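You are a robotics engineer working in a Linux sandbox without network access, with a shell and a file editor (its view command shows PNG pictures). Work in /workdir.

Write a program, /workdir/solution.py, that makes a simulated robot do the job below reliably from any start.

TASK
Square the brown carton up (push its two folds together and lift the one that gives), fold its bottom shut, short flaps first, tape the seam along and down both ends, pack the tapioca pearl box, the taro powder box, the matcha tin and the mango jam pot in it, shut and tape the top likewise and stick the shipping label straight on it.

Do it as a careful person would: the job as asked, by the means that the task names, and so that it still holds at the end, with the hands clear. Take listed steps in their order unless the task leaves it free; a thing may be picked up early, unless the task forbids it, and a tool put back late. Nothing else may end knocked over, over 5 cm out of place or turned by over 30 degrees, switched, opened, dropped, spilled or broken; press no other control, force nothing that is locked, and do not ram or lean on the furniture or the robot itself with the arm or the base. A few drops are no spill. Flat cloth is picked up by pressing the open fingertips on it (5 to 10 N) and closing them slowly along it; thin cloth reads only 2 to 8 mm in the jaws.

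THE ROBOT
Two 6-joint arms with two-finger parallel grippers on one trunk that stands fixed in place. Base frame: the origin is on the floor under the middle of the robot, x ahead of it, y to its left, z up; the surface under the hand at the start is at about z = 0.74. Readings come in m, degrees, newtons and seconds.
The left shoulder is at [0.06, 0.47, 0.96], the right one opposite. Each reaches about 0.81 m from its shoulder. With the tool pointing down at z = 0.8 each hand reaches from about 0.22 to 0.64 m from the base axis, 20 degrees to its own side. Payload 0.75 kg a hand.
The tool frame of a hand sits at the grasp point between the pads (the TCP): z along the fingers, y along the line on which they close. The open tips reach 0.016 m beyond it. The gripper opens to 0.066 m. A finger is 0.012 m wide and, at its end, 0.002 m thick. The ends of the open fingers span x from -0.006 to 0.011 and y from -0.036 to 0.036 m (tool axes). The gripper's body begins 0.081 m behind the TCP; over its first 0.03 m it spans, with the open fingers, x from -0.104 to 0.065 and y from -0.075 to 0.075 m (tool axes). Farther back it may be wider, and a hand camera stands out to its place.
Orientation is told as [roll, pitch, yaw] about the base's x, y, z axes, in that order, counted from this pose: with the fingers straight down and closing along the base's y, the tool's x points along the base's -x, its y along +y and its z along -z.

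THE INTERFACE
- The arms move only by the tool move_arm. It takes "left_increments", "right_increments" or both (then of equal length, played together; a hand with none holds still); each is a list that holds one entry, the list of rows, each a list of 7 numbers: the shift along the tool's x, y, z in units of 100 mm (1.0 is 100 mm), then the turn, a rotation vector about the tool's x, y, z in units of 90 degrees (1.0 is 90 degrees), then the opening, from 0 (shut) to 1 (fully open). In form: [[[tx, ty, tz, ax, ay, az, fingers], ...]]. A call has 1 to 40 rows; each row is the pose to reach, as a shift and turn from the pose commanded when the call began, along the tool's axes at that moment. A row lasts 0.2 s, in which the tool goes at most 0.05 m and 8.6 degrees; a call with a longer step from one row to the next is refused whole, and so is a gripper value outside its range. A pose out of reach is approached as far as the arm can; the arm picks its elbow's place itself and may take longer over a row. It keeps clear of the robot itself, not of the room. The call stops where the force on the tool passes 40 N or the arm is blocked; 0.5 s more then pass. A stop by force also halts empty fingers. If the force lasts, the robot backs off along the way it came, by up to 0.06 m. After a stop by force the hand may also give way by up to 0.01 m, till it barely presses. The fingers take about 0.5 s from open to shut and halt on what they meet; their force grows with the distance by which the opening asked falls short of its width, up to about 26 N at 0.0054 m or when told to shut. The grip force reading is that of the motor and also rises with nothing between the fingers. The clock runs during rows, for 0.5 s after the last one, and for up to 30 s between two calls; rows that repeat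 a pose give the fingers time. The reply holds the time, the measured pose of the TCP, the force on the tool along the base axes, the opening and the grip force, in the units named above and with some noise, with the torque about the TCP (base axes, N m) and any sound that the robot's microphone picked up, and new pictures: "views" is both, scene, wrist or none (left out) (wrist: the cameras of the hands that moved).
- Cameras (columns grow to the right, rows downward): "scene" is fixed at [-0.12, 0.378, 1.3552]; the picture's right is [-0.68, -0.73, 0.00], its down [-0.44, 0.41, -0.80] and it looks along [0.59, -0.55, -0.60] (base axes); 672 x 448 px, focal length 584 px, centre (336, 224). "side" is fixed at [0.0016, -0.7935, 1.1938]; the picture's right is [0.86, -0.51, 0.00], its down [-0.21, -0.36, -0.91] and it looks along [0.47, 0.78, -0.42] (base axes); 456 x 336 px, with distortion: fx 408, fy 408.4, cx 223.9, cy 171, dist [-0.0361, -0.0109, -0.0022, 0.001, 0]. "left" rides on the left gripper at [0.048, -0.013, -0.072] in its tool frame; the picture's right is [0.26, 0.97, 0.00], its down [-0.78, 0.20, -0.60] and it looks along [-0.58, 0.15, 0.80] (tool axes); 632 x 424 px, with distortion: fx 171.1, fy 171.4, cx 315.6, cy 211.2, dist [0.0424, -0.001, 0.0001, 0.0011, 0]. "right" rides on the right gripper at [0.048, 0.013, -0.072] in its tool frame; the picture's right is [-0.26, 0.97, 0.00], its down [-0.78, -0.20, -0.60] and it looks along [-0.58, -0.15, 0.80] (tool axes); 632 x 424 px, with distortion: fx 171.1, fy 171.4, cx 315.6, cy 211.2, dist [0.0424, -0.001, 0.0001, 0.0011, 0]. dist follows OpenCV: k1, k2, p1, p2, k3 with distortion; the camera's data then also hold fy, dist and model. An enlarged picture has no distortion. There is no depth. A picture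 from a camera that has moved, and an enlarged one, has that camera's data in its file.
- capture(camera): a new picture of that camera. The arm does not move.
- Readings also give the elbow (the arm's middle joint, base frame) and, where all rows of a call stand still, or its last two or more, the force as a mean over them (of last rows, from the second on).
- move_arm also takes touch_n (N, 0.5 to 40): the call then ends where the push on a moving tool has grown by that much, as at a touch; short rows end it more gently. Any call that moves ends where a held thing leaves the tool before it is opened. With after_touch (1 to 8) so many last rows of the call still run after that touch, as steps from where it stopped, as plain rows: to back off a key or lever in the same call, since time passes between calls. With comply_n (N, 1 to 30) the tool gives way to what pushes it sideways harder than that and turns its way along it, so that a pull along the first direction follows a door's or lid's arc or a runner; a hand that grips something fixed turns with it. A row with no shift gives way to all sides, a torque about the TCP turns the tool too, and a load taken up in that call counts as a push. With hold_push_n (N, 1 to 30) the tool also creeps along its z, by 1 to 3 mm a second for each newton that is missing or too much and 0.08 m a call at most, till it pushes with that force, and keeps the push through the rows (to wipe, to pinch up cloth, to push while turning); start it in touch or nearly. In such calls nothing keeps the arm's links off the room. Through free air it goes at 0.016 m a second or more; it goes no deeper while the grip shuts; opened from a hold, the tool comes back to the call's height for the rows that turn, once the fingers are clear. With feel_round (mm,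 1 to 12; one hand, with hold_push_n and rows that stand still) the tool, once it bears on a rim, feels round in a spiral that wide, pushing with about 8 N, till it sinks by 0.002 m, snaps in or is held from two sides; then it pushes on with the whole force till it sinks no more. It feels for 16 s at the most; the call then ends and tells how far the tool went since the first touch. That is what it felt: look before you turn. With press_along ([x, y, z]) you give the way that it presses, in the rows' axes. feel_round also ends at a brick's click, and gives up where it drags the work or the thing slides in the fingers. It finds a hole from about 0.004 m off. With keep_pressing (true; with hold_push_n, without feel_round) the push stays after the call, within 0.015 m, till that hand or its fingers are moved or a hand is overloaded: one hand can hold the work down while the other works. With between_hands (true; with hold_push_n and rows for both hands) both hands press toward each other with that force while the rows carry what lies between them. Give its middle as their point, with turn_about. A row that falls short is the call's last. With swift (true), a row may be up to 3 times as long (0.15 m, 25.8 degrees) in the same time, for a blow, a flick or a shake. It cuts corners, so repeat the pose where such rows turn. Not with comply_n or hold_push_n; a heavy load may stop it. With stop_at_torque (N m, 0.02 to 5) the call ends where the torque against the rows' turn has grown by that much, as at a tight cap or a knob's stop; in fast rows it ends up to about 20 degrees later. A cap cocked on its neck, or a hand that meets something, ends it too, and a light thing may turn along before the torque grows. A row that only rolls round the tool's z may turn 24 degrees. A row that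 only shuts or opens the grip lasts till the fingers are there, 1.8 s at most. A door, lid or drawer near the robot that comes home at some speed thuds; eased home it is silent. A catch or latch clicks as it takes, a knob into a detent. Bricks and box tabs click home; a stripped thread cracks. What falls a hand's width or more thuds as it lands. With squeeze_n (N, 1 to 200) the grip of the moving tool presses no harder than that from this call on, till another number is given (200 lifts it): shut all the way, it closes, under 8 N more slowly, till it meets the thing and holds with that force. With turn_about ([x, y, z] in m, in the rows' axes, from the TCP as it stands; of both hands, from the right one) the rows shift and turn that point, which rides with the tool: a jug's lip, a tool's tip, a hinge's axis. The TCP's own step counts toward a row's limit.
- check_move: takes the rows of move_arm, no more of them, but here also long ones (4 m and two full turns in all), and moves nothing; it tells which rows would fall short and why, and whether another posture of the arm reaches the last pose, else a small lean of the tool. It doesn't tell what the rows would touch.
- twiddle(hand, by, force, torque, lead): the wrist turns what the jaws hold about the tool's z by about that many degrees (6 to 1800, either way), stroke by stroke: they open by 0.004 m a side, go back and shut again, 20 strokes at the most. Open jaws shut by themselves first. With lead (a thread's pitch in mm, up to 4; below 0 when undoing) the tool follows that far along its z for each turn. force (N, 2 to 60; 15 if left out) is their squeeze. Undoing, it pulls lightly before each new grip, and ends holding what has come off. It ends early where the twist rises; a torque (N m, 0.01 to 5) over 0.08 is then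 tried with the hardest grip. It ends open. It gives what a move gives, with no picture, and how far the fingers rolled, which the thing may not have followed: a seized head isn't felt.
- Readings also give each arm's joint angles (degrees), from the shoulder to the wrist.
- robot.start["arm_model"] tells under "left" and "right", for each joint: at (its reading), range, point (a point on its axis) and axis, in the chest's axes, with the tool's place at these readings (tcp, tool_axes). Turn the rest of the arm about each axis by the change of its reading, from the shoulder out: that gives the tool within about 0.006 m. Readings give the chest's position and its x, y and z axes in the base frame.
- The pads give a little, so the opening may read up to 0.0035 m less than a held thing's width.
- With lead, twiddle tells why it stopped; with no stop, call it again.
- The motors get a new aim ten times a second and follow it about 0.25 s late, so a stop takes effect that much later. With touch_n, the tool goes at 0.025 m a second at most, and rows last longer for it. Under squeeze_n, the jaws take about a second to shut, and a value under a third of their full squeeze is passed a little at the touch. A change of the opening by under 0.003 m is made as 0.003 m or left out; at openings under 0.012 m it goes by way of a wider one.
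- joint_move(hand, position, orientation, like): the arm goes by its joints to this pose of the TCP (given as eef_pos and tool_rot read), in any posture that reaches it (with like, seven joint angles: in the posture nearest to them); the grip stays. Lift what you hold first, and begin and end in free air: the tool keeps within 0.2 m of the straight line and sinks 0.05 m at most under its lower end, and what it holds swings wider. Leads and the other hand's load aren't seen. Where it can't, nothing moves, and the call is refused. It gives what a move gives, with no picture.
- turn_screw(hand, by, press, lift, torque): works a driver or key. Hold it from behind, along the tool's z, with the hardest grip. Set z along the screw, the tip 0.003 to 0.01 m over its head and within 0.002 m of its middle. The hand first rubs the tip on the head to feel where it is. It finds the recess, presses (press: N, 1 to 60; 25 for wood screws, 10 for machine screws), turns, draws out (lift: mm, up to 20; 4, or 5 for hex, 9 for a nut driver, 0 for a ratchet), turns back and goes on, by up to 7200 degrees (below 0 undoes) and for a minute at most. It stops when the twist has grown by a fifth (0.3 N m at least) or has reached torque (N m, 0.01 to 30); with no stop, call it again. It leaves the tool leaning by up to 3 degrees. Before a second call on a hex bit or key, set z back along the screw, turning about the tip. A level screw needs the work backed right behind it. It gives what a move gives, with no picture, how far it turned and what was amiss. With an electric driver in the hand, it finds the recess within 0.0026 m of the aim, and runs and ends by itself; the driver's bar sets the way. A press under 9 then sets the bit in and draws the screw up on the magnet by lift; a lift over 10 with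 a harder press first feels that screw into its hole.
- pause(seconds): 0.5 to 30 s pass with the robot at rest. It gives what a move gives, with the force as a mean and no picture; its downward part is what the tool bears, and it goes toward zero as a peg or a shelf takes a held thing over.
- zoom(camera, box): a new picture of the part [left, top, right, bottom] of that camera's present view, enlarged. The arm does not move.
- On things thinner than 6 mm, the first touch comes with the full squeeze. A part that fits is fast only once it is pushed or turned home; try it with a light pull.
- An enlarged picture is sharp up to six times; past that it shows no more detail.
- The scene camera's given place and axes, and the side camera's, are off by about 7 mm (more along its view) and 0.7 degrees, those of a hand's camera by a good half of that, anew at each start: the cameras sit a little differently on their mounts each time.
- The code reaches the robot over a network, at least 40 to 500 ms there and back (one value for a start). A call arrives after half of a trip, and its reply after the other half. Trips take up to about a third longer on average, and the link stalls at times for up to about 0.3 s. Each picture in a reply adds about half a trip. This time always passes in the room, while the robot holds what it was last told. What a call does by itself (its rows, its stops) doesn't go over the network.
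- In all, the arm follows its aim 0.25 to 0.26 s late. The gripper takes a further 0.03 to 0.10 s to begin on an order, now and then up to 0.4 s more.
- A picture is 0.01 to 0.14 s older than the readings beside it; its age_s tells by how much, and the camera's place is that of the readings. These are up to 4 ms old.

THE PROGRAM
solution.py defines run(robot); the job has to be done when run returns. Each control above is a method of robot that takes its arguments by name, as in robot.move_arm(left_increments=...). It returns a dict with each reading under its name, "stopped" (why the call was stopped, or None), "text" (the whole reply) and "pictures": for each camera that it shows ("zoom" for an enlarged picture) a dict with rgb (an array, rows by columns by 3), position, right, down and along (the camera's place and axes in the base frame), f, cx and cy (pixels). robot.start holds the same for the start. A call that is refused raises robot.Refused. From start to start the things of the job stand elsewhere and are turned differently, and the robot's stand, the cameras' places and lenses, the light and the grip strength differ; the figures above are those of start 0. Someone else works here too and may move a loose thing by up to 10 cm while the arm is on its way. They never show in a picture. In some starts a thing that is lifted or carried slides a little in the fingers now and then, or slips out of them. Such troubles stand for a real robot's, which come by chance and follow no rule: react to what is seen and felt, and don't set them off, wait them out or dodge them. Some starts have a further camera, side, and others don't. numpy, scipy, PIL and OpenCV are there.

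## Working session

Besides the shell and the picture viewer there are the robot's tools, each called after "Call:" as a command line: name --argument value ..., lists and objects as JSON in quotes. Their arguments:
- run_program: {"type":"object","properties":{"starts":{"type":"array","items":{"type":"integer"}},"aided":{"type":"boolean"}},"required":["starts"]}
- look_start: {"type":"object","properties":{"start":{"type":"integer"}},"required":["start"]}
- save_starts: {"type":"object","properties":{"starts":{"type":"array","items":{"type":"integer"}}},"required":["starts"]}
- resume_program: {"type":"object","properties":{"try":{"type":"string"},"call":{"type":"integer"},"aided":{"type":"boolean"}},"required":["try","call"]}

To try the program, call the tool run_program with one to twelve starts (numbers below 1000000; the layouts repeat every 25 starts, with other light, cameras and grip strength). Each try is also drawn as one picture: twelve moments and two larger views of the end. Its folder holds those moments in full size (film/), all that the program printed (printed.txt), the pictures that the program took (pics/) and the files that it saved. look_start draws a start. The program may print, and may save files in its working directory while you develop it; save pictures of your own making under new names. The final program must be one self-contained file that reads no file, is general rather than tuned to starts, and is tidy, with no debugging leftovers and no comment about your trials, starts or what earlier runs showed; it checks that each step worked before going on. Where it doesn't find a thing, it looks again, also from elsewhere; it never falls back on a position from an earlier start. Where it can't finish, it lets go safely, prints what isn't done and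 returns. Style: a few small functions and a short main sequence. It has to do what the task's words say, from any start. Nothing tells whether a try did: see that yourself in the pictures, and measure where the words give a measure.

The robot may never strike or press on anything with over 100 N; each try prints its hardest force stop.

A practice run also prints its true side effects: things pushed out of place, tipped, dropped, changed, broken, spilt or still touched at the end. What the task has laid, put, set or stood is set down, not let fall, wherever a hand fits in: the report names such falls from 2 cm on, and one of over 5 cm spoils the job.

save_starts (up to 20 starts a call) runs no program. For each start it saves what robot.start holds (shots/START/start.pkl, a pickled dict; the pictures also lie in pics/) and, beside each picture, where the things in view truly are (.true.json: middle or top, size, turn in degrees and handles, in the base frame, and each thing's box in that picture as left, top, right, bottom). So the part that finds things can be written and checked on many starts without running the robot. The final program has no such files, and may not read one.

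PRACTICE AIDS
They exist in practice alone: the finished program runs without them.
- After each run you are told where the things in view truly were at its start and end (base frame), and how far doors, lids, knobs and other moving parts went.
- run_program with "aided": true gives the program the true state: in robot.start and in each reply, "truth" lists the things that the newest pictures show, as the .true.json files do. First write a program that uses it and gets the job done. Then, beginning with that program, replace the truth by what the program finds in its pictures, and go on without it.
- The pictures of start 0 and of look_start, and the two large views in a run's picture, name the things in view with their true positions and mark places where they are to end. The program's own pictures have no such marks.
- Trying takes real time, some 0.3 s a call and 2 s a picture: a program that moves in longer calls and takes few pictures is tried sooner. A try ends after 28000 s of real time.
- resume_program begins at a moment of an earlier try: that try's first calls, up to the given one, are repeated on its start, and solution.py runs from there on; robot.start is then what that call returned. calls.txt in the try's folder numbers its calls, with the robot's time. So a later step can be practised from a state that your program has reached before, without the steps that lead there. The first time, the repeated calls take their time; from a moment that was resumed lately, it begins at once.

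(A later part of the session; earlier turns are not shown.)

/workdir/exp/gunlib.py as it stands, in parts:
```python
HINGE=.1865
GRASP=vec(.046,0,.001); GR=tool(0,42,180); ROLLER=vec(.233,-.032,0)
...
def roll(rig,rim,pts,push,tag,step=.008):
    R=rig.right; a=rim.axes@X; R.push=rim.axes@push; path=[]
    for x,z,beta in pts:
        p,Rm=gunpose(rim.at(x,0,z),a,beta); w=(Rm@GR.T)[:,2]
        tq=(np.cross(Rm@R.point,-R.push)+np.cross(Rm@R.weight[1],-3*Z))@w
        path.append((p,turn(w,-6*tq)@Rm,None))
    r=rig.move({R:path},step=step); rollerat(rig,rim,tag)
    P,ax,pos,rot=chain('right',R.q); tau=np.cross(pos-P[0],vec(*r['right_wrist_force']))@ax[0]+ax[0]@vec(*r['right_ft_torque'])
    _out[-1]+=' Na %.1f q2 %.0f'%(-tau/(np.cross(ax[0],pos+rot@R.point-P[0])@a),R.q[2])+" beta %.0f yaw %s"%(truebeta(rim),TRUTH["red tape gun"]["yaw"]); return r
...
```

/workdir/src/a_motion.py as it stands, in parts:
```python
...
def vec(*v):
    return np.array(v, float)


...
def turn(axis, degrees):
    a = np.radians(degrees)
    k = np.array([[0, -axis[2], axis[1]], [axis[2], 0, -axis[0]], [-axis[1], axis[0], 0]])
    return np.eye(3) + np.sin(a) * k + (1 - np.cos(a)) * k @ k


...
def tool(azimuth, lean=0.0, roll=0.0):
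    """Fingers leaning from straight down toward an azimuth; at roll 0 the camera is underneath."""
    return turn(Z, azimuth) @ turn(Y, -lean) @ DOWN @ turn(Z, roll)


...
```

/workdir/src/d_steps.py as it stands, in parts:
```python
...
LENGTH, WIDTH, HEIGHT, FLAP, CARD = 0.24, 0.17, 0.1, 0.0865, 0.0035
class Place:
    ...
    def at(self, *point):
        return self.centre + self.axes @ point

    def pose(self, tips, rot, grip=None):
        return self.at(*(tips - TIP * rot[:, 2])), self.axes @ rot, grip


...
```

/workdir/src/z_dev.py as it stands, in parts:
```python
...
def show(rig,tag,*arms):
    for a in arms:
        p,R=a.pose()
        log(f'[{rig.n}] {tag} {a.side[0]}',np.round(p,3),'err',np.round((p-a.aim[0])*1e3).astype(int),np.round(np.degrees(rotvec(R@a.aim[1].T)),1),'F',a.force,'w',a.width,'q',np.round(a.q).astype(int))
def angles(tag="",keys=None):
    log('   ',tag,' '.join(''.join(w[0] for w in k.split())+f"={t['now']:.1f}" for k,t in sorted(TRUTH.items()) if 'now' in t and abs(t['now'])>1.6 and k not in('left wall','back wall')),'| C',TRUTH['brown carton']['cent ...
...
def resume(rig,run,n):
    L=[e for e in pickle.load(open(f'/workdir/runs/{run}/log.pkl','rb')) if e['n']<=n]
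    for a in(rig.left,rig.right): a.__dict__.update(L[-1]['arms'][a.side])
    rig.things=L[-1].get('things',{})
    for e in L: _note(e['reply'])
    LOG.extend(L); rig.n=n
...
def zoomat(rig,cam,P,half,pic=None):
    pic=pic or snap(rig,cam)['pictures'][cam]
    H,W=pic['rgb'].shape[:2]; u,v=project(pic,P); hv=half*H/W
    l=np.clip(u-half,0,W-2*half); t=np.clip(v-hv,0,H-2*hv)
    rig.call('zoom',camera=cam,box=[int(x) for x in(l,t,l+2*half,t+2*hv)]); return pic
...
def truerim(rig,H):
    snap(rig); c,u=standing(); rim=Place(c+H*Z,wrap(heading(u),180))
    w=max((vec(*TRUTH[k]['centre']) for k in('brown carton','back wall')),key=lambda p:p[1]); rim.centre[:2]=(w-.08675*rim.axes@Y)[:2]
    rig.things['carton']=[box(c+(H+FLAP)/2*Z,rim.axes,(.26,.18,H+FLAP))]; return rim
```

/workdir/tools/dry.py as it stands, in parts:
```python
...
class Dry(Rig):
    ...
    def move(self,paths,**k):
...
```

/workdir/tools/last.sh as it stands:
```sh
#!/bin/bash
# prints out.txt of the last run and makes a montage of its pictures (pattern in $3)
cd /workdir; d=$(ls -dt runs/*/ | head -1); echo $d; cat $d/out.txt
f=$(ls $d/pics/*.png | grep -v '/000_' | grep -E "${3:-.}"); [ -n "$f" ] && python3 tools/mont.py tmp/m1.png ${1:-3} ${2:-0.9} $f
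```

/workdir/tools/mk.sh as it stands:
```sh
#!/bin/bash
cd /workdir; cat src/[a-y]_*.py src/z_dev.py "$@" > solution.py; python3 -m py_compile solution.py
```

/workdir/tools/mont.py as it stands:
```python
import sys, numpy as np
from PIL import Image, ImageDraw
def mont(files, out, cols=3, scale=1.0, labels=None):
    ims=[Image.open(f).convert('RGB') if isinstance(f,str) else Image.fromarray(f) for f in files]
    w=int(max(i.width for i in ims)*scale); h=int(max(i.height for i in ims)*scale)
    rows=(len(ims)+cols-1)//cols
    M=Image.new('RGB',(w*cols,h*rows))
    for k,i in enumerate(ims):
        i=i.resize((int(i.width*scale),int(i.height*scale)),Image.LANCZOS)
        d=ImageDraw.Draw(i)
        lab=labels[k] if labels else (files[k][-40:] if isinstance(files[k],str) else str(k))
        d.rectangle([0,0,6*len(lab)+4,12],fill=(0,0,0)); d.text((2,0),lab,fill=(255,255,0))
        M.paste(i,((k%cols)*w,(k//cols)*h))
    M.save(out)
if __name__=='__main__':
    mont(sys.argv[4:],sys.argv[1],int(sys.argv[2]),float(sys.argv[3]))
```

Call:
resume_program --try "055_start9" --call 127 --aided true

```text
start 9: the program ran to its end; ended at 348 s after 23 calls; force stops 0; side effects: parcel back bottom is still touched; parcel front bottom is still touched; parcel gun is still touched; picture: runs/056_start9/film.png
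truly, at the start (base frame, m): brown carton middle [0.39, -0.105, 0.742], turned -90.0 degrees; tapioca pearl box middle [0.25, 0.088, 0.76], turned -162.0 degrees; brown carton inside top [0.345, -0.105, 0.828], turned -90.0 degrees; taro powder box middle [0.399, 0.269, 0.758], turned 6.0 degrees; matcha tin middle [0.445, 0.09, 0.76], turned -90.0 degrees; mango jam pot middle [0.379, 0.181, 0.76], turned -120.0 degrees; shipping label middle [0.555, 0.14, 0.815], turned -90.0 degrees; brown carton left bottom flap middle [0.3, -0.07, 0.749], turned to 0.0 degrees (shut 90.0, open 0.0); brown carton front bottom flap middle [0.296, -0.105, 0.742], turned to 0.0 degrees (shut 90.0, open 0.0); brown carton left wall middle [0.39, -0.07, 0.749], turned to 2.0 degrees (shut 90.0, open 0.0); label feeder middle [0.581, 0.14, 0.777], turned -90.0 degrees; brown carton back bottom flap middle [0.296, -0.275, 0.752], turned to 0.0 degrees (shut 90.0, open 0.0); brown carton left top flap middle [0.48, -0.07, 0.749], turned to 0.0 degrees (shut 90.0, open 0.0); brown carton back wall middle [0.39, -0.275, 0.752], turned to 178.0 degrees (shut 90.0, open 0.0); brown carton front top flap middle [0.484, -0.105, 0.742], turned to 0.0 degrees (shut 90.0, open 0.0); brown carton right bottom flap middle [0.3, -0.31, 0.745], turned to -0.0 degrees (shut 90.0, open 0.0)
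truly, at the end (base frame, m): brown carton middle [0.401, -0.085, 0.876], turned 143.0 degrees; tapioca pearl box middle [0.25, 0.088, 0.76], turned -162.0 degrees; brown carton inside top [0.349, -0.155, 0.921], turned 143.0 degrees; taro powder box middle [0.399, 0.269, 0.758], turned 6.0 degrees; matcha tin middle [0.445, 0.09, 0.76], turned -90.0 degrees; mango jam pot middle [0.379, 0.181, 0.76], turned -120.0 degrees; shipping label middle [0.555, 0.14, 0.815], turned -90.0 degrees; brown carton right bottom flap middle [0.286, -0.107, 0.923], turned to 90.8 degrees (shut 90.0, open 0.0); brown carton front bottom flap middle [0.375, -0.12, 0.927], turned to 90.3 degrees (shut 90.0, open 0.0); red tape gun middle [0.382, -0.182, 1.082], turned -61.0 degrees; brown carton back bottom flap middle [0.322, -0.189, 0.927], turned to 90.3 degrees (shut 90.0, open 0.0); brown carton right wall middle [0.251, -0.081, 0.876], turned to 89.7 degrees (shut 90.0, open 0.0); brown carton back wall middle [0.296, -0.224, 0.876], turned to 90.3 degrees (shut 90.0, open 0.0); brown carton left bottom flap middle [0.411, -0.202, 0.923], turned to 90.8 degrees (shut 90.0, open 0.0); brown carton right top flap middle [0.251, -0.081, 0.786], turned to 0.0 degrees (shut 90.0, open 0.0); brown carton front top flap middle [0.4, -0.086, 0.783], turned to 1.4 degrees (shut 90.0, open 0.0)
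truly, parts that move: brown carton left bottom flap turns from 90 (shut) to 0 (open) degrees: 0 at the start, -0.8 to 138.6 on the way, 90.8 at the end; brown carton front bottom flap turns from 90 (shut) to 0 (open) degrees: 0 at the start, -3.2 to 90.3 on the way, 90.3 at the end; brown carton left wall turns from 90 (shut) to 0 (open) degrees: 2 at the start, 2 to 106.2 on the way, 89.7 at the end; brown carton back bottom flap turns from 90 (shut) to 0 (open) degrees: 0 at the start, -2.5 to 90.3 on the way, 90.3 at the end; brown carton left top flap turns from 90 (shut) to 0 (open) degrees: 0 at the start, 0 to 1.3 on the way, 1.1 at the end; brown carton back wall turns from 90 (shut) to 0 (open) degrees: 178 at the start, 45 to 178 on the way, 90.3 at the end; brown carton front top flap turns from 90 (shut) to 0 (open) degrees: 0 at the start, -8.9 to 4 on the way, 1.4 at the end; brown carton right bottom flap turns from 90 (shut) to 0 (open) degrees: -0 at the start, -0 to 138.9 on the way, 90.8 at the end
```

```bash
cd /workdir && tools/last.sh 2 1.0 zoom
```

```text
runs/056_start9/
sag 13.35554293264937 [ 0.0447  0.0021 -0.0012]
plan right 24 min [ -3.  17.  48.  29.  85. -45.] max [ 10.  46.  61.  53.  97. -36.] step 5.0
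   ready roller [149.  -2. -54.] slip [-3. -1.  1.] 1 0 F [-8.5  1.2 -4.5] w 0.0218
[133] TEXT heard: rip
   press3 roller [136.  -5. -55.] slip [-2. -1.  1.] 0 1 F [12.3 -2.6 -3.8] w 0.0219 Na -7.4 q2 51 beta 137 yaw 143.0
[135] TEXT heard: rip
   up roller [137.  -4. -32.] slip [-1. -4.  1.] 0 4 F [ 3.7 -2.6 -7.6] w 0.0223 Na -4.5 q2 47 beta 135 yaw 143.0
[137] TEXT heard: rip
   up roller [136.  -2.  -2.] slip [-2. -6.  1.] 1 4 F [ 4.4 -2.2 -5.5] w 0.0223 Na -4.3 q2 41 beta 135 yaw 143.0
   edge roller [105.  -1.  23.] slip [-2. -1.  2.] 0 1 F [ 9.   0.5 -1.5] w 0.0218 Na -3.0 q2 58 beta 123 yaw 144.0
   down roller [111.  -3.  12.] slip [-1.  3.  0.] -1 -2 F [7.  1.  3.5] w 0.0219 Na -1.5 q2 62 beta 121 yaw 145.0
[145] TEXT heard: rip, rip
   top roller [62. -3. 12.] slip [-2.  5.  2.] 0 -3 F [5.2 1.6 1.8] w 0.0219 Na -1.4 q2 82 beta 102 yaw 146.0
[147] TEXT heard: rip, rip
   top roller [-5. -2. 13.] slip [-2.  5.  2.] 1 -3 F [4.9 3.7 0.9] w 0.0219 Na -0.8 q2 92 beta 89 yaw -63.0
```

```bash
cd /workdir
cat > exp/e24.py <<'EOF'
def main(rig):
    resume(rig,'056_start9',150); L,R=rig.left,rig.right
    rim=truerim(rig,HINGE+CARD); a=rim.axes@X
    global GR,GRASP
    GR=turn(Y,-13.3)@GR; GRASP=vec(.0447,.0021,-.0012); E=.1355
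    go=lambda *k,**o:roll(rig,rim,*k,**o)
    L.push=0*Z; rig.go(L); rig.go(L,L.aim[0]+.03*Z,step=.008); angles('released')
    hold=lambda y,z:rim.pose(vec(0,y,z),tool(-65,65),1)
    rig.go(L,L.aim[0]+.1*rim.axes@Y); rig.move({L:[hold(.11,.03),hold(.066,.015),hold(.066,0)]},step=.015); L.push=-18*Z; rig.go(L); show(rig,'hold',L)
    B=30
    go([(-.06,.012,65),(-.115,.012,40)],-2*X-6*Z,'top')
    go([(-.142,.010,35)],-2.5*X-3*Z,'over')
    go([(-.140,-.003,B)],0*X,'level')
    go([(-E,-.004,B)],6*X,'in')
    go([(-E,-.03,B)],6*X-1.5*Z,'down');go([(-E,-.055,B)],6*X-1.5*Z,'down'); zoomat(rig,'side',rim.at(-.1,0,0),80)
    go([(-E-.003,-.055,40)],1*X,'ease')
    for k,beta in((.012,50),(.02,60),(.028,70)):
        r=go([(-E-k,-.06,beta)],0*X,f'tilt{beta}')
        if 'snap' in r['text']: break
    else: go([(-E-.028,-.09,70)],-3*Z,'pull')
    go([(-E-.06,-.07,50)],0*X,'off')
    rig.go(R,R.aim[0]+.15*Z-.1*Y); zoomat(rig,'side',rim.at(-.1,0,0),80); zoomat(rig,'scene',rim.at(-.05,0,0),130); angles()
EOF
tools/mk.sh exp/gunlib.py exp/e24.py; tail -1 runs/056_start9/calls.txt
```

```text
150 347.4 s zoom
```

Call:
resume_program --try "056_start9" --call 150 --aided true

```text
start 9: the program ran to its end; ended at 402 s after 37 calls; force stops 0; side effects: parcel front bottom is still touched; parcel gun is still touched; picture: runs/057_start9/film.png
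truly, at the start (base frame, m): brown carton middle [0.39, -0.105, 0.742], turned -90.0 degrees; tapioca pearl box middle [0.25, 0.088, 0.76], turned -162.0 degrees; brown carton inside top [0.345, -0.105, 0.828], turned -90.0 degrees; taro powder box middle [0.399, 0.269, 0.758], turned 6.0 degrees; matcha tin middle [0.445, 0.09, 0.76], turned -90.0 degrees; mango jam pot middle [0.379, 0.181, 0.76], turned -120.0 degrees; shipping label middle [0.555, 0.14, 0.815], turned -90.0 degrees; brown carton left bottom flap middle [0.3, -0.07, 0.749], turned to 0.0 degrees (shut 90.0, open 0.0); brown carton front bottom flap middle [0.296, -0.105, 0.742], turned to 0.0 degrees (shut 90.0, open 0.0); brown carton left wall middle [0.39, -0.07, 0.749], turned to 2.0 degrees (shut 90.0, open 0.0); label feeder middle [0.581, 0.14, 0.777], turned -90.0 degrees; brown carton back bottom flap middle [0.296, -0.275, 0.752], turned to 0.0 degrees (shut 90.0, open 0.0); brown carton left top flap middle [0.48, -0.07, 0.749], turned to 0.0 degrees (shut 90.0, open 0.0); brown carton back wall middle [0.39, -0.275, 0.752], turned to 178.0 degrees (shut 90.0, open 0.0); brown carton front top flap middle [0.484, -0.105, 0.742], turned to 0.0 degrees (shut 90.0, open 0.0); brown carton right bottom flap middle [0.3, -0.31, 0.745], turned to -0.0 degrees (shut 90.0, open 0.0)
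truly, at the end (base frame, m): brown carton middle [0.396, -0.092, 0.876], turned 143.0 degrees; tapioca pearl box middle [0.25, 0.088, 0.76], turned -162.0 degrees; brown carton inside top [0.344, -0.161, 0.921], turned 143.0 degrees; taro powder box middle [0.399, 0.269, 0.758], turned 6.0 degrees; matcha tin middle [0.445, 0.09, 0.76], turned -90.0 degrees; mango jam pot middle [0.379, 0.181, 0.76], turned -120.0 degrees; shipping label middle [0.555, 0.14, 0.815], turned -90.0 degrees; brown carton front bottom flap middle [0.37, -0.126, 0.927], turned to 90.3 degrees (shut 90.0, open 0.0); red tape gun middle [0.134, -0.136, 1.149], turned -69.0 degrees; brown carton right bottom flap middle [0.281, -0.114, 0.923], turned to 90.1 degrees (shut 90.0, open 0.0); brown carton left bottom flap middle [0.407, -0.208, 0.923], turned to 90.0 degrees (shut 90.0, open 0.0); brown carton back bottom flap middle [0.318, -0.196, 0.927], turned to 90.1 degrees (shut 90.0, open 0.0); brown carton front top flap middle [0.398, -0.089, 0.783], turned to -3.9 degrees (shut 90.0, open 0.0); brown carton right wall middle [0.246, -0.088, 0.876], turned to 89.7 degrees (shut 90.0, open 0.0); brown carton left wall middle [0.442, -0.234, 0.876], turned to 89.7 degrees (shut 90.0, open 0.0); brown carton back wall middle [0.292, -0.231, 0.876], turned to 90.3 degrees (shut 90.0, open 0.0)
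truly, parts that move: brown carton left bottom flap turns from 90 (shut) to 0 (open) degrees: 0 at the start, 0 to 90.8 on the way, 90 at the end; brown carton front bottom flap turns from 90 (shut) to 0 (open) degrees: 0 at the start, 0 to 90.3 on the way, 90.3 at the end; brown carton left wall turns from 90 (shut) to 0 (open) degrees: 2 at the start, 2 to 89.7 on the way, 89.7 at the end; brown carton back bottom flap turns from 90 (shut) to 0 (open) degrees: 0 at the start, 0 to 90.3 on the way, 90.1 at the end; brown carton left top flap turns from 90 (shut) to 0 (open) degrees: 0 at the start, 0 to 0 on the way, 0 at the end; brown carton back wall turns from 90 (shut) to 0 (open) degrees: 178 at the start, 90.2 to 178 on the way, 90.3 at the end; brown carton front top flap turns from 90 (shut) to 0 (open) degrees: 0 at the start, -4.4 to 2 on the way, -3.9 at the end; brown carton right bottom flap turns from 90 (shut) to 0 (open) degrees: -0 at the start, -0 to 90.8 on the way, 90.1 at the end
```

```bash
cd /workdir && tools/last.sh 3 1.0 zoom
```

```text
runs/057_start9/
[153] TEXT heard: rip
    released bbf=90.3 fbf=90.3 lbf=90.5 rbf=90.5 rw=89.7 | C [0.4, -0.087, 0.876] 143.0 90
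[156] hold l [ 0.391 -0.088  0.94 ] err [ 0 -1  4] [-0.4 -0.   0.5] F [ 2.1 -1.3 21.1] w 0.0658 q [  45   43   69   78   50 -102]
[157] TEXT heard: rip, rip, rip, rip
   top roller [-147.   -7.   -9.] slip [-2.  7. -0.] -1 -1 F [ 1.4 -5.  -5.9] w 0.0218 Na -2.3 q2 78 beta 49 yaw -38.0
   over roller [-167.   -7.   -4.] slip [-1.  7. -1.] -1 -1 F [ 1.8 -4.5 -4.6] w 0.0218 Na -2.5 q2 69 beta 42 yaw -38.0
   level roller [-140.   -5.    3.] slip [-0.  7.  0.] -1 -1 F [ 0.8 -1.3 -2.5] w 0.0218 Na -0.8 q2 69 beta 31 yaw -38.0
   in roller [-101.   -8.   20.] slip [ 0.  7. -0.] -1 -1 F [ 1.   0.3 -3.2] w 0.0218 Na -0.9 q2 72 beta 23 yaw -41.0
[165] TEXT heard: rip
   down roller [-96.  -8.  11.] slip [-1.  3. -0.] -1 3 F [-0.9  1.4  4.1] w 0.0223 Na 0.9 q2 74 beta 19 yaw -40.0
   down roller [-89.  -2.  12.] slip [-1. -0. -1.] -1 7 F [-0.9  1.8  9.8] w 0.024 Na 1.5 q2 76 beta 13 yaw -40.0
   ease roller [-92.   3.  13.] slip [-1. -3. -1.] -2 10 F [-0.3  6.9  8.4] w 0.0258 Na 2.1 q2 81 beta 22 yaw -39.0
   tilt50 roller [-92.   5.  10.] slip [-1. -4. -2.] -3 12 F [ 0.3  5.6 11.4] w 0.0287 Na 1.7 q2 84 beta 30 yaw -39.0
   tilt60 roller [-90.   9.  10.] slip [-1. -6. -2.] -3 14 F [ 0.1  5.9 16.3] w 0.0308 Na 1.9 q2 88 beta 39 yaw -39.0
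   tilt70 roller [-89.   8.  10.] slip [-2. -8. -2.] -5 17 F [-0.3  6.2 20.7] w 0.0337 Na 2.4 q2 92 beta 47 yaw -39.0
[179] TEXT heard: snap
   pull roller [-199. -120.  -61.] slip [  8.   9. -11.] -35 -6 F [-1.1  2.9  2.9] w 0.0231 Na 1.6 q2 98 beta 77 yaw -112.0
   off roller [-203.  -79.  -66.] slip [ 6. 10.  1.] -19 -3 F [ 1.8 -5.7 -6.1] w 0.0219 Na -2.6 q2 76 beta 53 yaw -70.0
     bbf=90.1 fbf=90.3 ftf=-3.9 lbf=90.0 rbf=90.1 rw=89.7 | C [0.396, -0.092, 0.876] 143.0 90
```

View /workdir/tmp/m1.png

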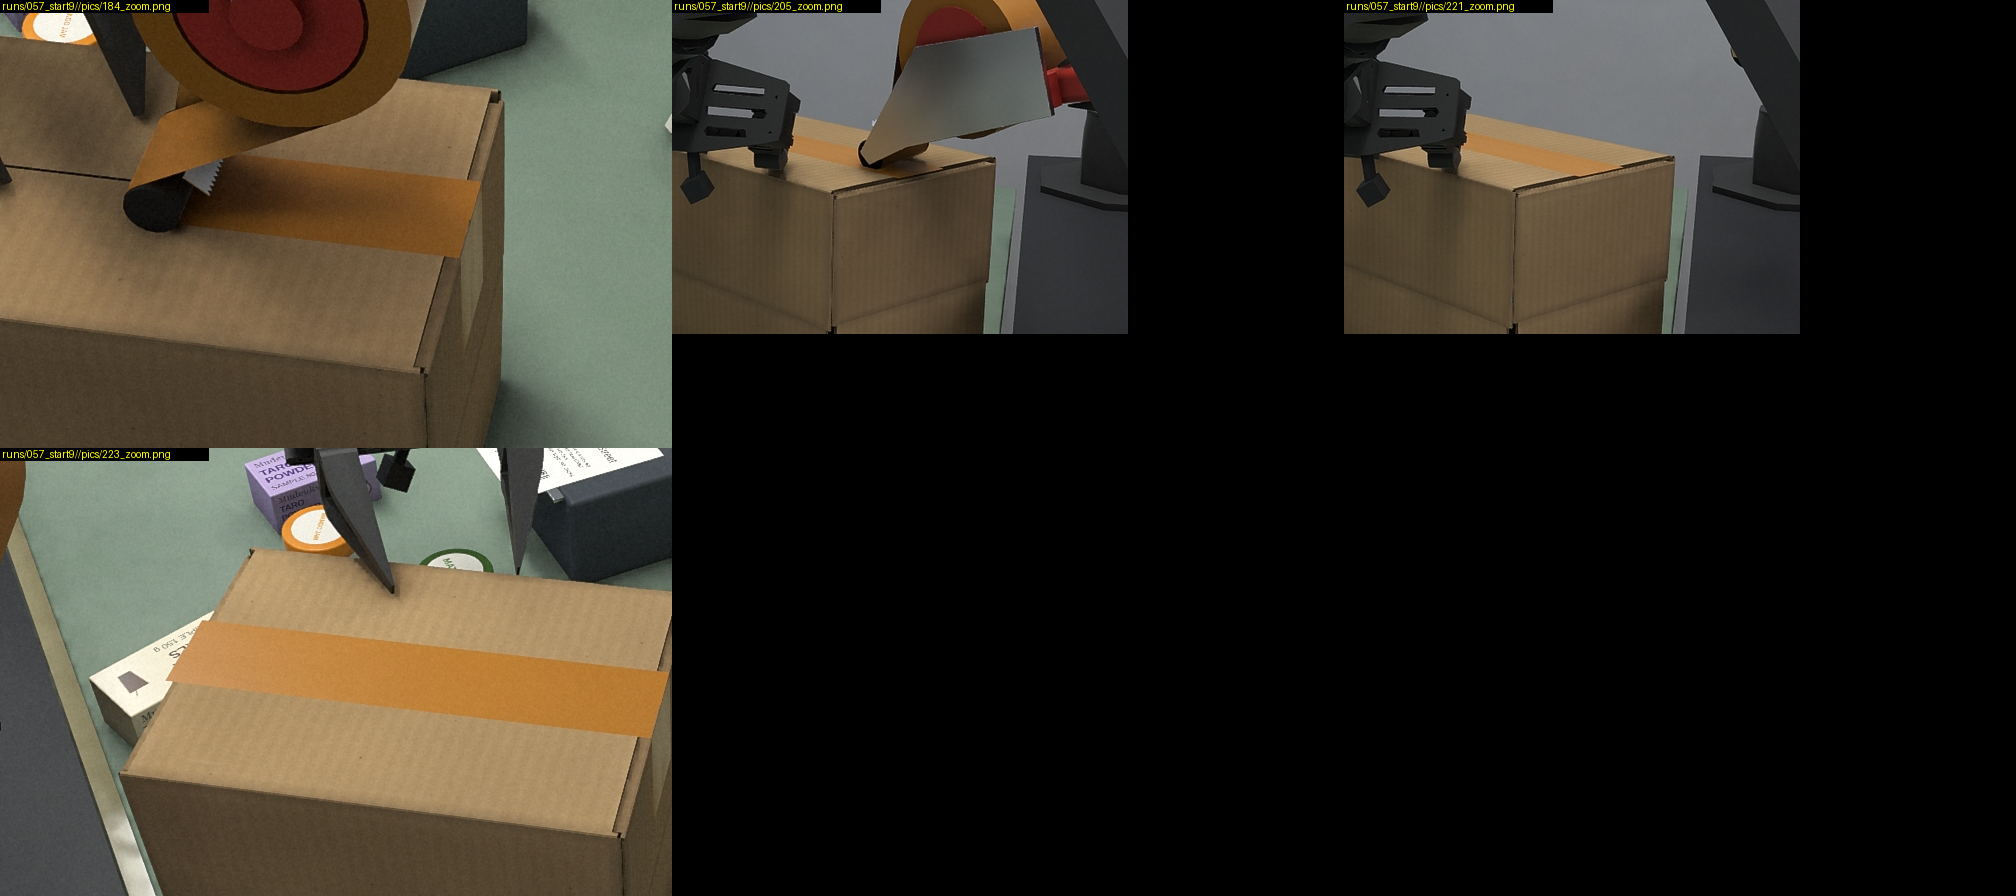

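```bash
cd /workdir && sed -i 's/turn(w,-6\*tq)/turn(w,-0*tq)/' exp/gunlib.py && cat > exp/e24.py <<'EOF'
def main(rig):
    resume(rig,'057_start9',156); L,R=rig.left,rig.right
    rim=truerim(rig,HINGE+CARD); a=rim.axes@X
    global GR,GRASP
    GR=turn(Y,-13.3)@GR; GRASP=vec(.0447,.0021,-.0012); E=.1355
    go=lambda *k,**o:roll(rig,rim,*k,**o)
    B=28
    go([(-.06,.012,65),(-.105,.012,45)],-.5*X-5*Z,'top')
    go([(-.125,.012,35)],-.5*X-4*Z,'top')
    go([(-.142,.008,B)],-1*Z,'over')
    go([(-.142,-.012,B),(-.130,-.012,B)],0*X,'level')
    go([(-E+.008,-.013,B)],5*X,'in')
    go([(-E+.008,-.035,B)],5*X-1*Z,'down');go([(-E+.008,-.058,B)],5*X-1*Z,'down'); zoomat(rig,'side',rim.at(-.1,0,0),80)
    go([(-E-.003,-.058,35)],0*X,'ease')
    for k,beta in((.008,48),(.016,58),(.026,68)):
        r=go([(-E-k,-.058,beta)],0*X,f'tilt{beta}')
        if 'snap' in r['text']: break
    else: go([(-E-.028,-.08,68)],-3*Z,'pull')
    go([(-E-.06,-.07,50)],0*X,'off')
    rig.go(R,R.aim[0]+.15*Z-.1*Y); zoomat(rig,'side',rim.at(-.1,0,0),80); angles()
EOF
tools/mk.sh exp/gunlib.py exp/e24.py
```

```text
(no output)
```

Call:
resume_program --try "057_start9" --call 156 --aided true

```text
start 9: the program ran to its end; ended at 402 s after 32 calls; force stops 0; side effects: parcel front bottom is still touched; parcel gun is still touched; picture: runs/058_start9/film.png
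truly, at the start (base frame, m): brown carton middle [0.39, -0.105, 0.742], turned -90.0 degrees; tapioca pearl box middle [0.25, 0.088, 0.76], turned -162.0 degrees; brown carton inside top [0.345, -0.105, 0.828], turned -90.0 degrees; taro powder box middle [0.399, 0.269, 0.758], turned 6.0 degrees; matcha tin middle [0.445, 0.09, 0.76], turned -90.0 degrees; mango jam pot middle [0.379, 0.181, 0.76], turned -120.0 degrees; shipping label middle [0.555, 0.14, 0.815], turned -90.0 degrees; brown carton left bottom flap middle [0.3, -0.07, 0.749], turned to 0.0 degrees (shut 90.0, open 0.0); brown carton front bottom flap middle [0.296, -0.105, 0.742], turned to 0.0 degrees (shut 90.0, open 0.0); brown carton left wall middle [0.39, -0.07, 0.749], turned to 2.0 degrees (shut 90.0, open 0.0); label feeder middle [0.581, 0.14, 0.777], turned -90.0 degrees; brown carton back bottom flap middle [0.296, -0.275, 0.752], turned to 0.0 degrees (shut 90.0, open 0.0); brown carton left top flap middle [0.48, -0.07, 0.749], turned to 0.0 degrees (shut 90.0, open 0.0); brown carton back wall middle [0.39, -0.275, 0.752], turned to 178.0 degrees (shut 90.0, open 0.0); brown carton front top flap middle [0.484, -0.105, 0.742], turned to 0.0 degrees (shut 90.0, open 0.0); brown carton right bottom flap middle [0.3, -0.31, 0.745], turned to -0.0 degrees (shut 90.0, open 0.0)
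truly, at the end (base frame, m): brown carton middle [0.401, -0.085, 0.876], turned 143.0 degrees; tapioca pearl box middle [0.25, 0.088, 0.76], turned -162.0 degrees; brown carton inside top [0.349, -0.154, 0.921], turned 143.0 degrees; taro powder box middle [0.399, 0.269, 0.758], turned 6.0 degrees; matcha tin middle [0.445, 0.09, 0.76], turned -90.0 degrees; mango jam pot middle [0.379, 0.181, 0.76], turned -120.0 degrees; shipping label middle [0.555, 0.14, 0.815], turned -90.0 degrees; brown carton front bottom flap middle [0.375, -0.12, 0.927], turned to 90.3 degrees (shut 90.0, open 0.0); red tape gun middle [0.151, -0.109, 1.149], turned -39.0 degrees; brown carton right bottom flap middle [0.286, -0.107, 0.923], turned to 90.0 degrees (shut 90.0, open 0.0); brown carton left bottom flap middle [0.412, -0.201, 0.923], turned to 90.0 degrees (shut 90.0, open 0.0); brown carton back bottom flap middle [0.323, -0.189, 0.927], turned to 90.0 degrees (shut 90.0, open 0.0); brown carton right wall middle [0.251, -0.081, 0.876], turned to 89.8 degrees (shut 90.0, open 0.0); brown carton front top flap middle [0.401, -0.086, 0.783], turned to 1.5 degrees (shut 90.0, open 0.0); brown carton left wall middle [0.446, -0.228, 0.876], turned to 89.8 degrees (shut 90.0, open 0.0); brown carton back wall middle [0.297, -0.224, 0.876], turned to 90.2 degrees (shut 90.0, open 0.0)
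truly, parts that move: brown carton left bottom flap turns from 90 (shut) to 0 (open) degrees: 0 at the start, 0 to 90.8 on the way, 90 at the end; brown carton front bottom flap turns from 90 (shut) to 0 (open) degrees: 0 at the start, 0 to 90.3 on the way, 90.3 at the end; brown carton left wall turns from 90 (shut) to 0 (open) degrees: 2 at the start, 2 to 89.8 on the way, 89.8 at the end; brown carton back bottom flap turns from 90 (shut) to 0 (open) degrees: 0 at the start, 0 to 90.3 on the way, 90 at the end; brown carton left top flap turns from 90 (shut) to 0 (open) degrees: 0 at the start, 0 to 0 on the way, 0 at the end; brown carton back wall turns from 90 (shut) to 0 (open) degrees: 178 at the start, 90.2 to 178 on the way, 90.2 at the end; brown carton front top flap turns from 90 (shut) to 0 (open) degrees: 0 at the start, 0 to 1.5 on the way, 1.5 at the end; brown carton right bottom flap turns from 90 (shut) to 0 (open) degrees: -0 at the start, -0 to 90.8 on the way, 90 at the end
```

```bash
cd /workdir && tools/last.sh 3 1.0 'zoom' ; python3 tools/mont.py tmp/m1.png 2 1.0 $(ls $(ls -dt runs/*/ | head -1)pics/*zoom.png | tail -2)
```

```text
runs/058_start9/
[158] TEXT heard: rip, rip, rip, rip
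   top roller [-108.   -5.   12.] slip [-3.  6.  0.] -1 -1 F [ 0.6 -4.2 -2.1] w 0.0218 Na -1.5 q2 81 beta 46 yaw -38.0
   top roller [-132.   -7.    5.] slip [-1.  7.  1.] -1 0 F [ 1.3 -5.9 -4.4] w 0.0218 Na -2.2 q2 74 beta 37 yaw -39.0
   over roller [-142.   -5.   10.] slip [-1.  8.  0.] 0 0 F [ 1.5 -6.7 -6.2] w 0.0218 Na -2.3 q2 68 beta 29 yaw -38.0
   level roller [-136.   -7.  -11.] slip [-1.  7. -0.] -1 -1 F [-3.6  7.4 -3.6] w 0.0218 Na 4.9 q2 73 beta 29 yaw -37.0
[166] TEXT heard: rip
   in roller [-137.   -4.  -25.] slip [ 1. 12.  0.] 0 -6 F [-5.5  9.7 -5.7] w 0.023 Na 7.4 q2 75 beta 34 yaw -37.0
[168] TEXT heard: rip
   down roller [-136.   -2.  -47.] slip [ 1. 12.  1.] 1 -6 F [-4.5  2.9 -2.5] w 0.023 Na 5.2 q2 76 beta 34 yaw -37.0
   down roller [-136.   -3.  -69.] slip [ 0. 11. -0.] 0 -6 F [-4.   3.7 -2. ] w 0.023 Na 4.8 q2 78 beta 34 yaw -38.0
   ease roller [-151.    2.  -71.] slip [-0. 12.  1.] 1 -7 F [-1.7  6.6 -4.6] w 0.0228 Na 2.7 q2 79 beta 42 yaw -37.0
   tilt48 roller [-158.    0.  -67.] slip [-1. 11.  1.] 1 -6 F [-0.6  7.  -4.9] w 0.0228 Na 2.0 q2 85 beta 54 yaw -37.0
   tilt58 roller [-169.   -1.  -64.] slip [-1. 11.  0.] 0 -6 F [-1.3  6.4 -4.3] w 0.0228 Na 2.8 q2 89 beta 64 yaw -37.0
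   tilt68 roller [-178.    1.  -61.] slip [-3. 10.  2.] 1 -6 F [ 0.2  6.2 -3.2] w 0.0226 Na 1.5 q2 93 beta 74 yaw -37.0
   pull roller [-184.   -5.  -81.] slip [-2.  7. -0.] 0 -4 F [-2.8  2.6  2.7] w 0.0224 Na 3.3 q2 96 beta 73 yaw -40.0
   off roller [-205.   -7.  -73.] slip [-2. 10. -1.] -1 -4 F [ 1.3 -5.2 -4.7] w 0.0223 Na -2.0 q2 77 beta 54 yaw -39.0
[186] TEXT heard: snap
     bbf=90.0 fbf=90.3 lbf=90.0 rbf=90.0 rw=89.8 | C [0.401, -0.085, 0.876] 143.0 90
```

View /workdir/tmp/m1.png

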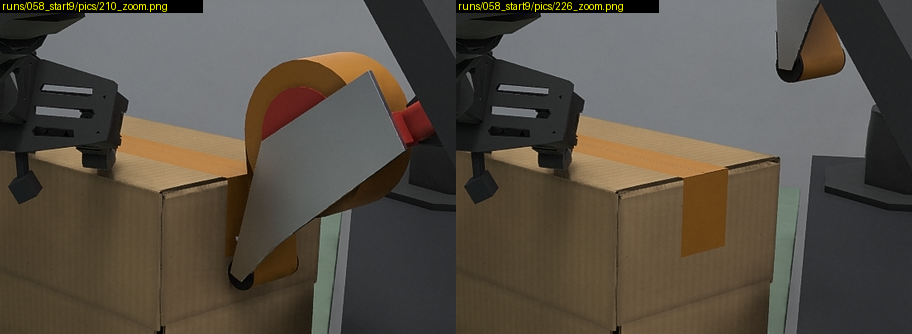

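```bash
cd /workdir && wc -l src/*.py exp/*.py tools/*
```

```text
  286 src/a_motion.py
   15 src/b_camera.py
  116 src/d_steps.py
   99 src/z_dev.py
   19 exp/e1.py
   25 exp/e10.py
   21 exp/e11.py
   38 exp/e12.py
   43 exp/e13.py
   34 exp/e14.py
   11 exp/e15.py
   15 exp/e16.py
   15 exp/e17.py
   21 exp/e18.py
   31 exp/e19.py
   16 exp/e2.py
   14 exp/e20.py
   13 exp/e21.py
   10 exp/e22.py
   16 exp/e23.py
   20 exp/e24.py
   18 exp/e3.py
   14 exp/e4.py
   19 exp/e5.py
   23 exp/e6.py
   18 exp/e7.py
   22 exp/e8.py
   25 exp/e9.py
   41 exp/gunlib.py
   56 tools/calib1.py
   28 tools/calib2.py
    9 tools/dev.py
   27 tools/dry.py
   15 tools/hist.py
    4 tools/last.sh
    2 tools/mk.sh
   16 tools/mont.py
   18 tools/sag.py
   13 tools/tab.py
   18 tools/view.py
 1264 total
```

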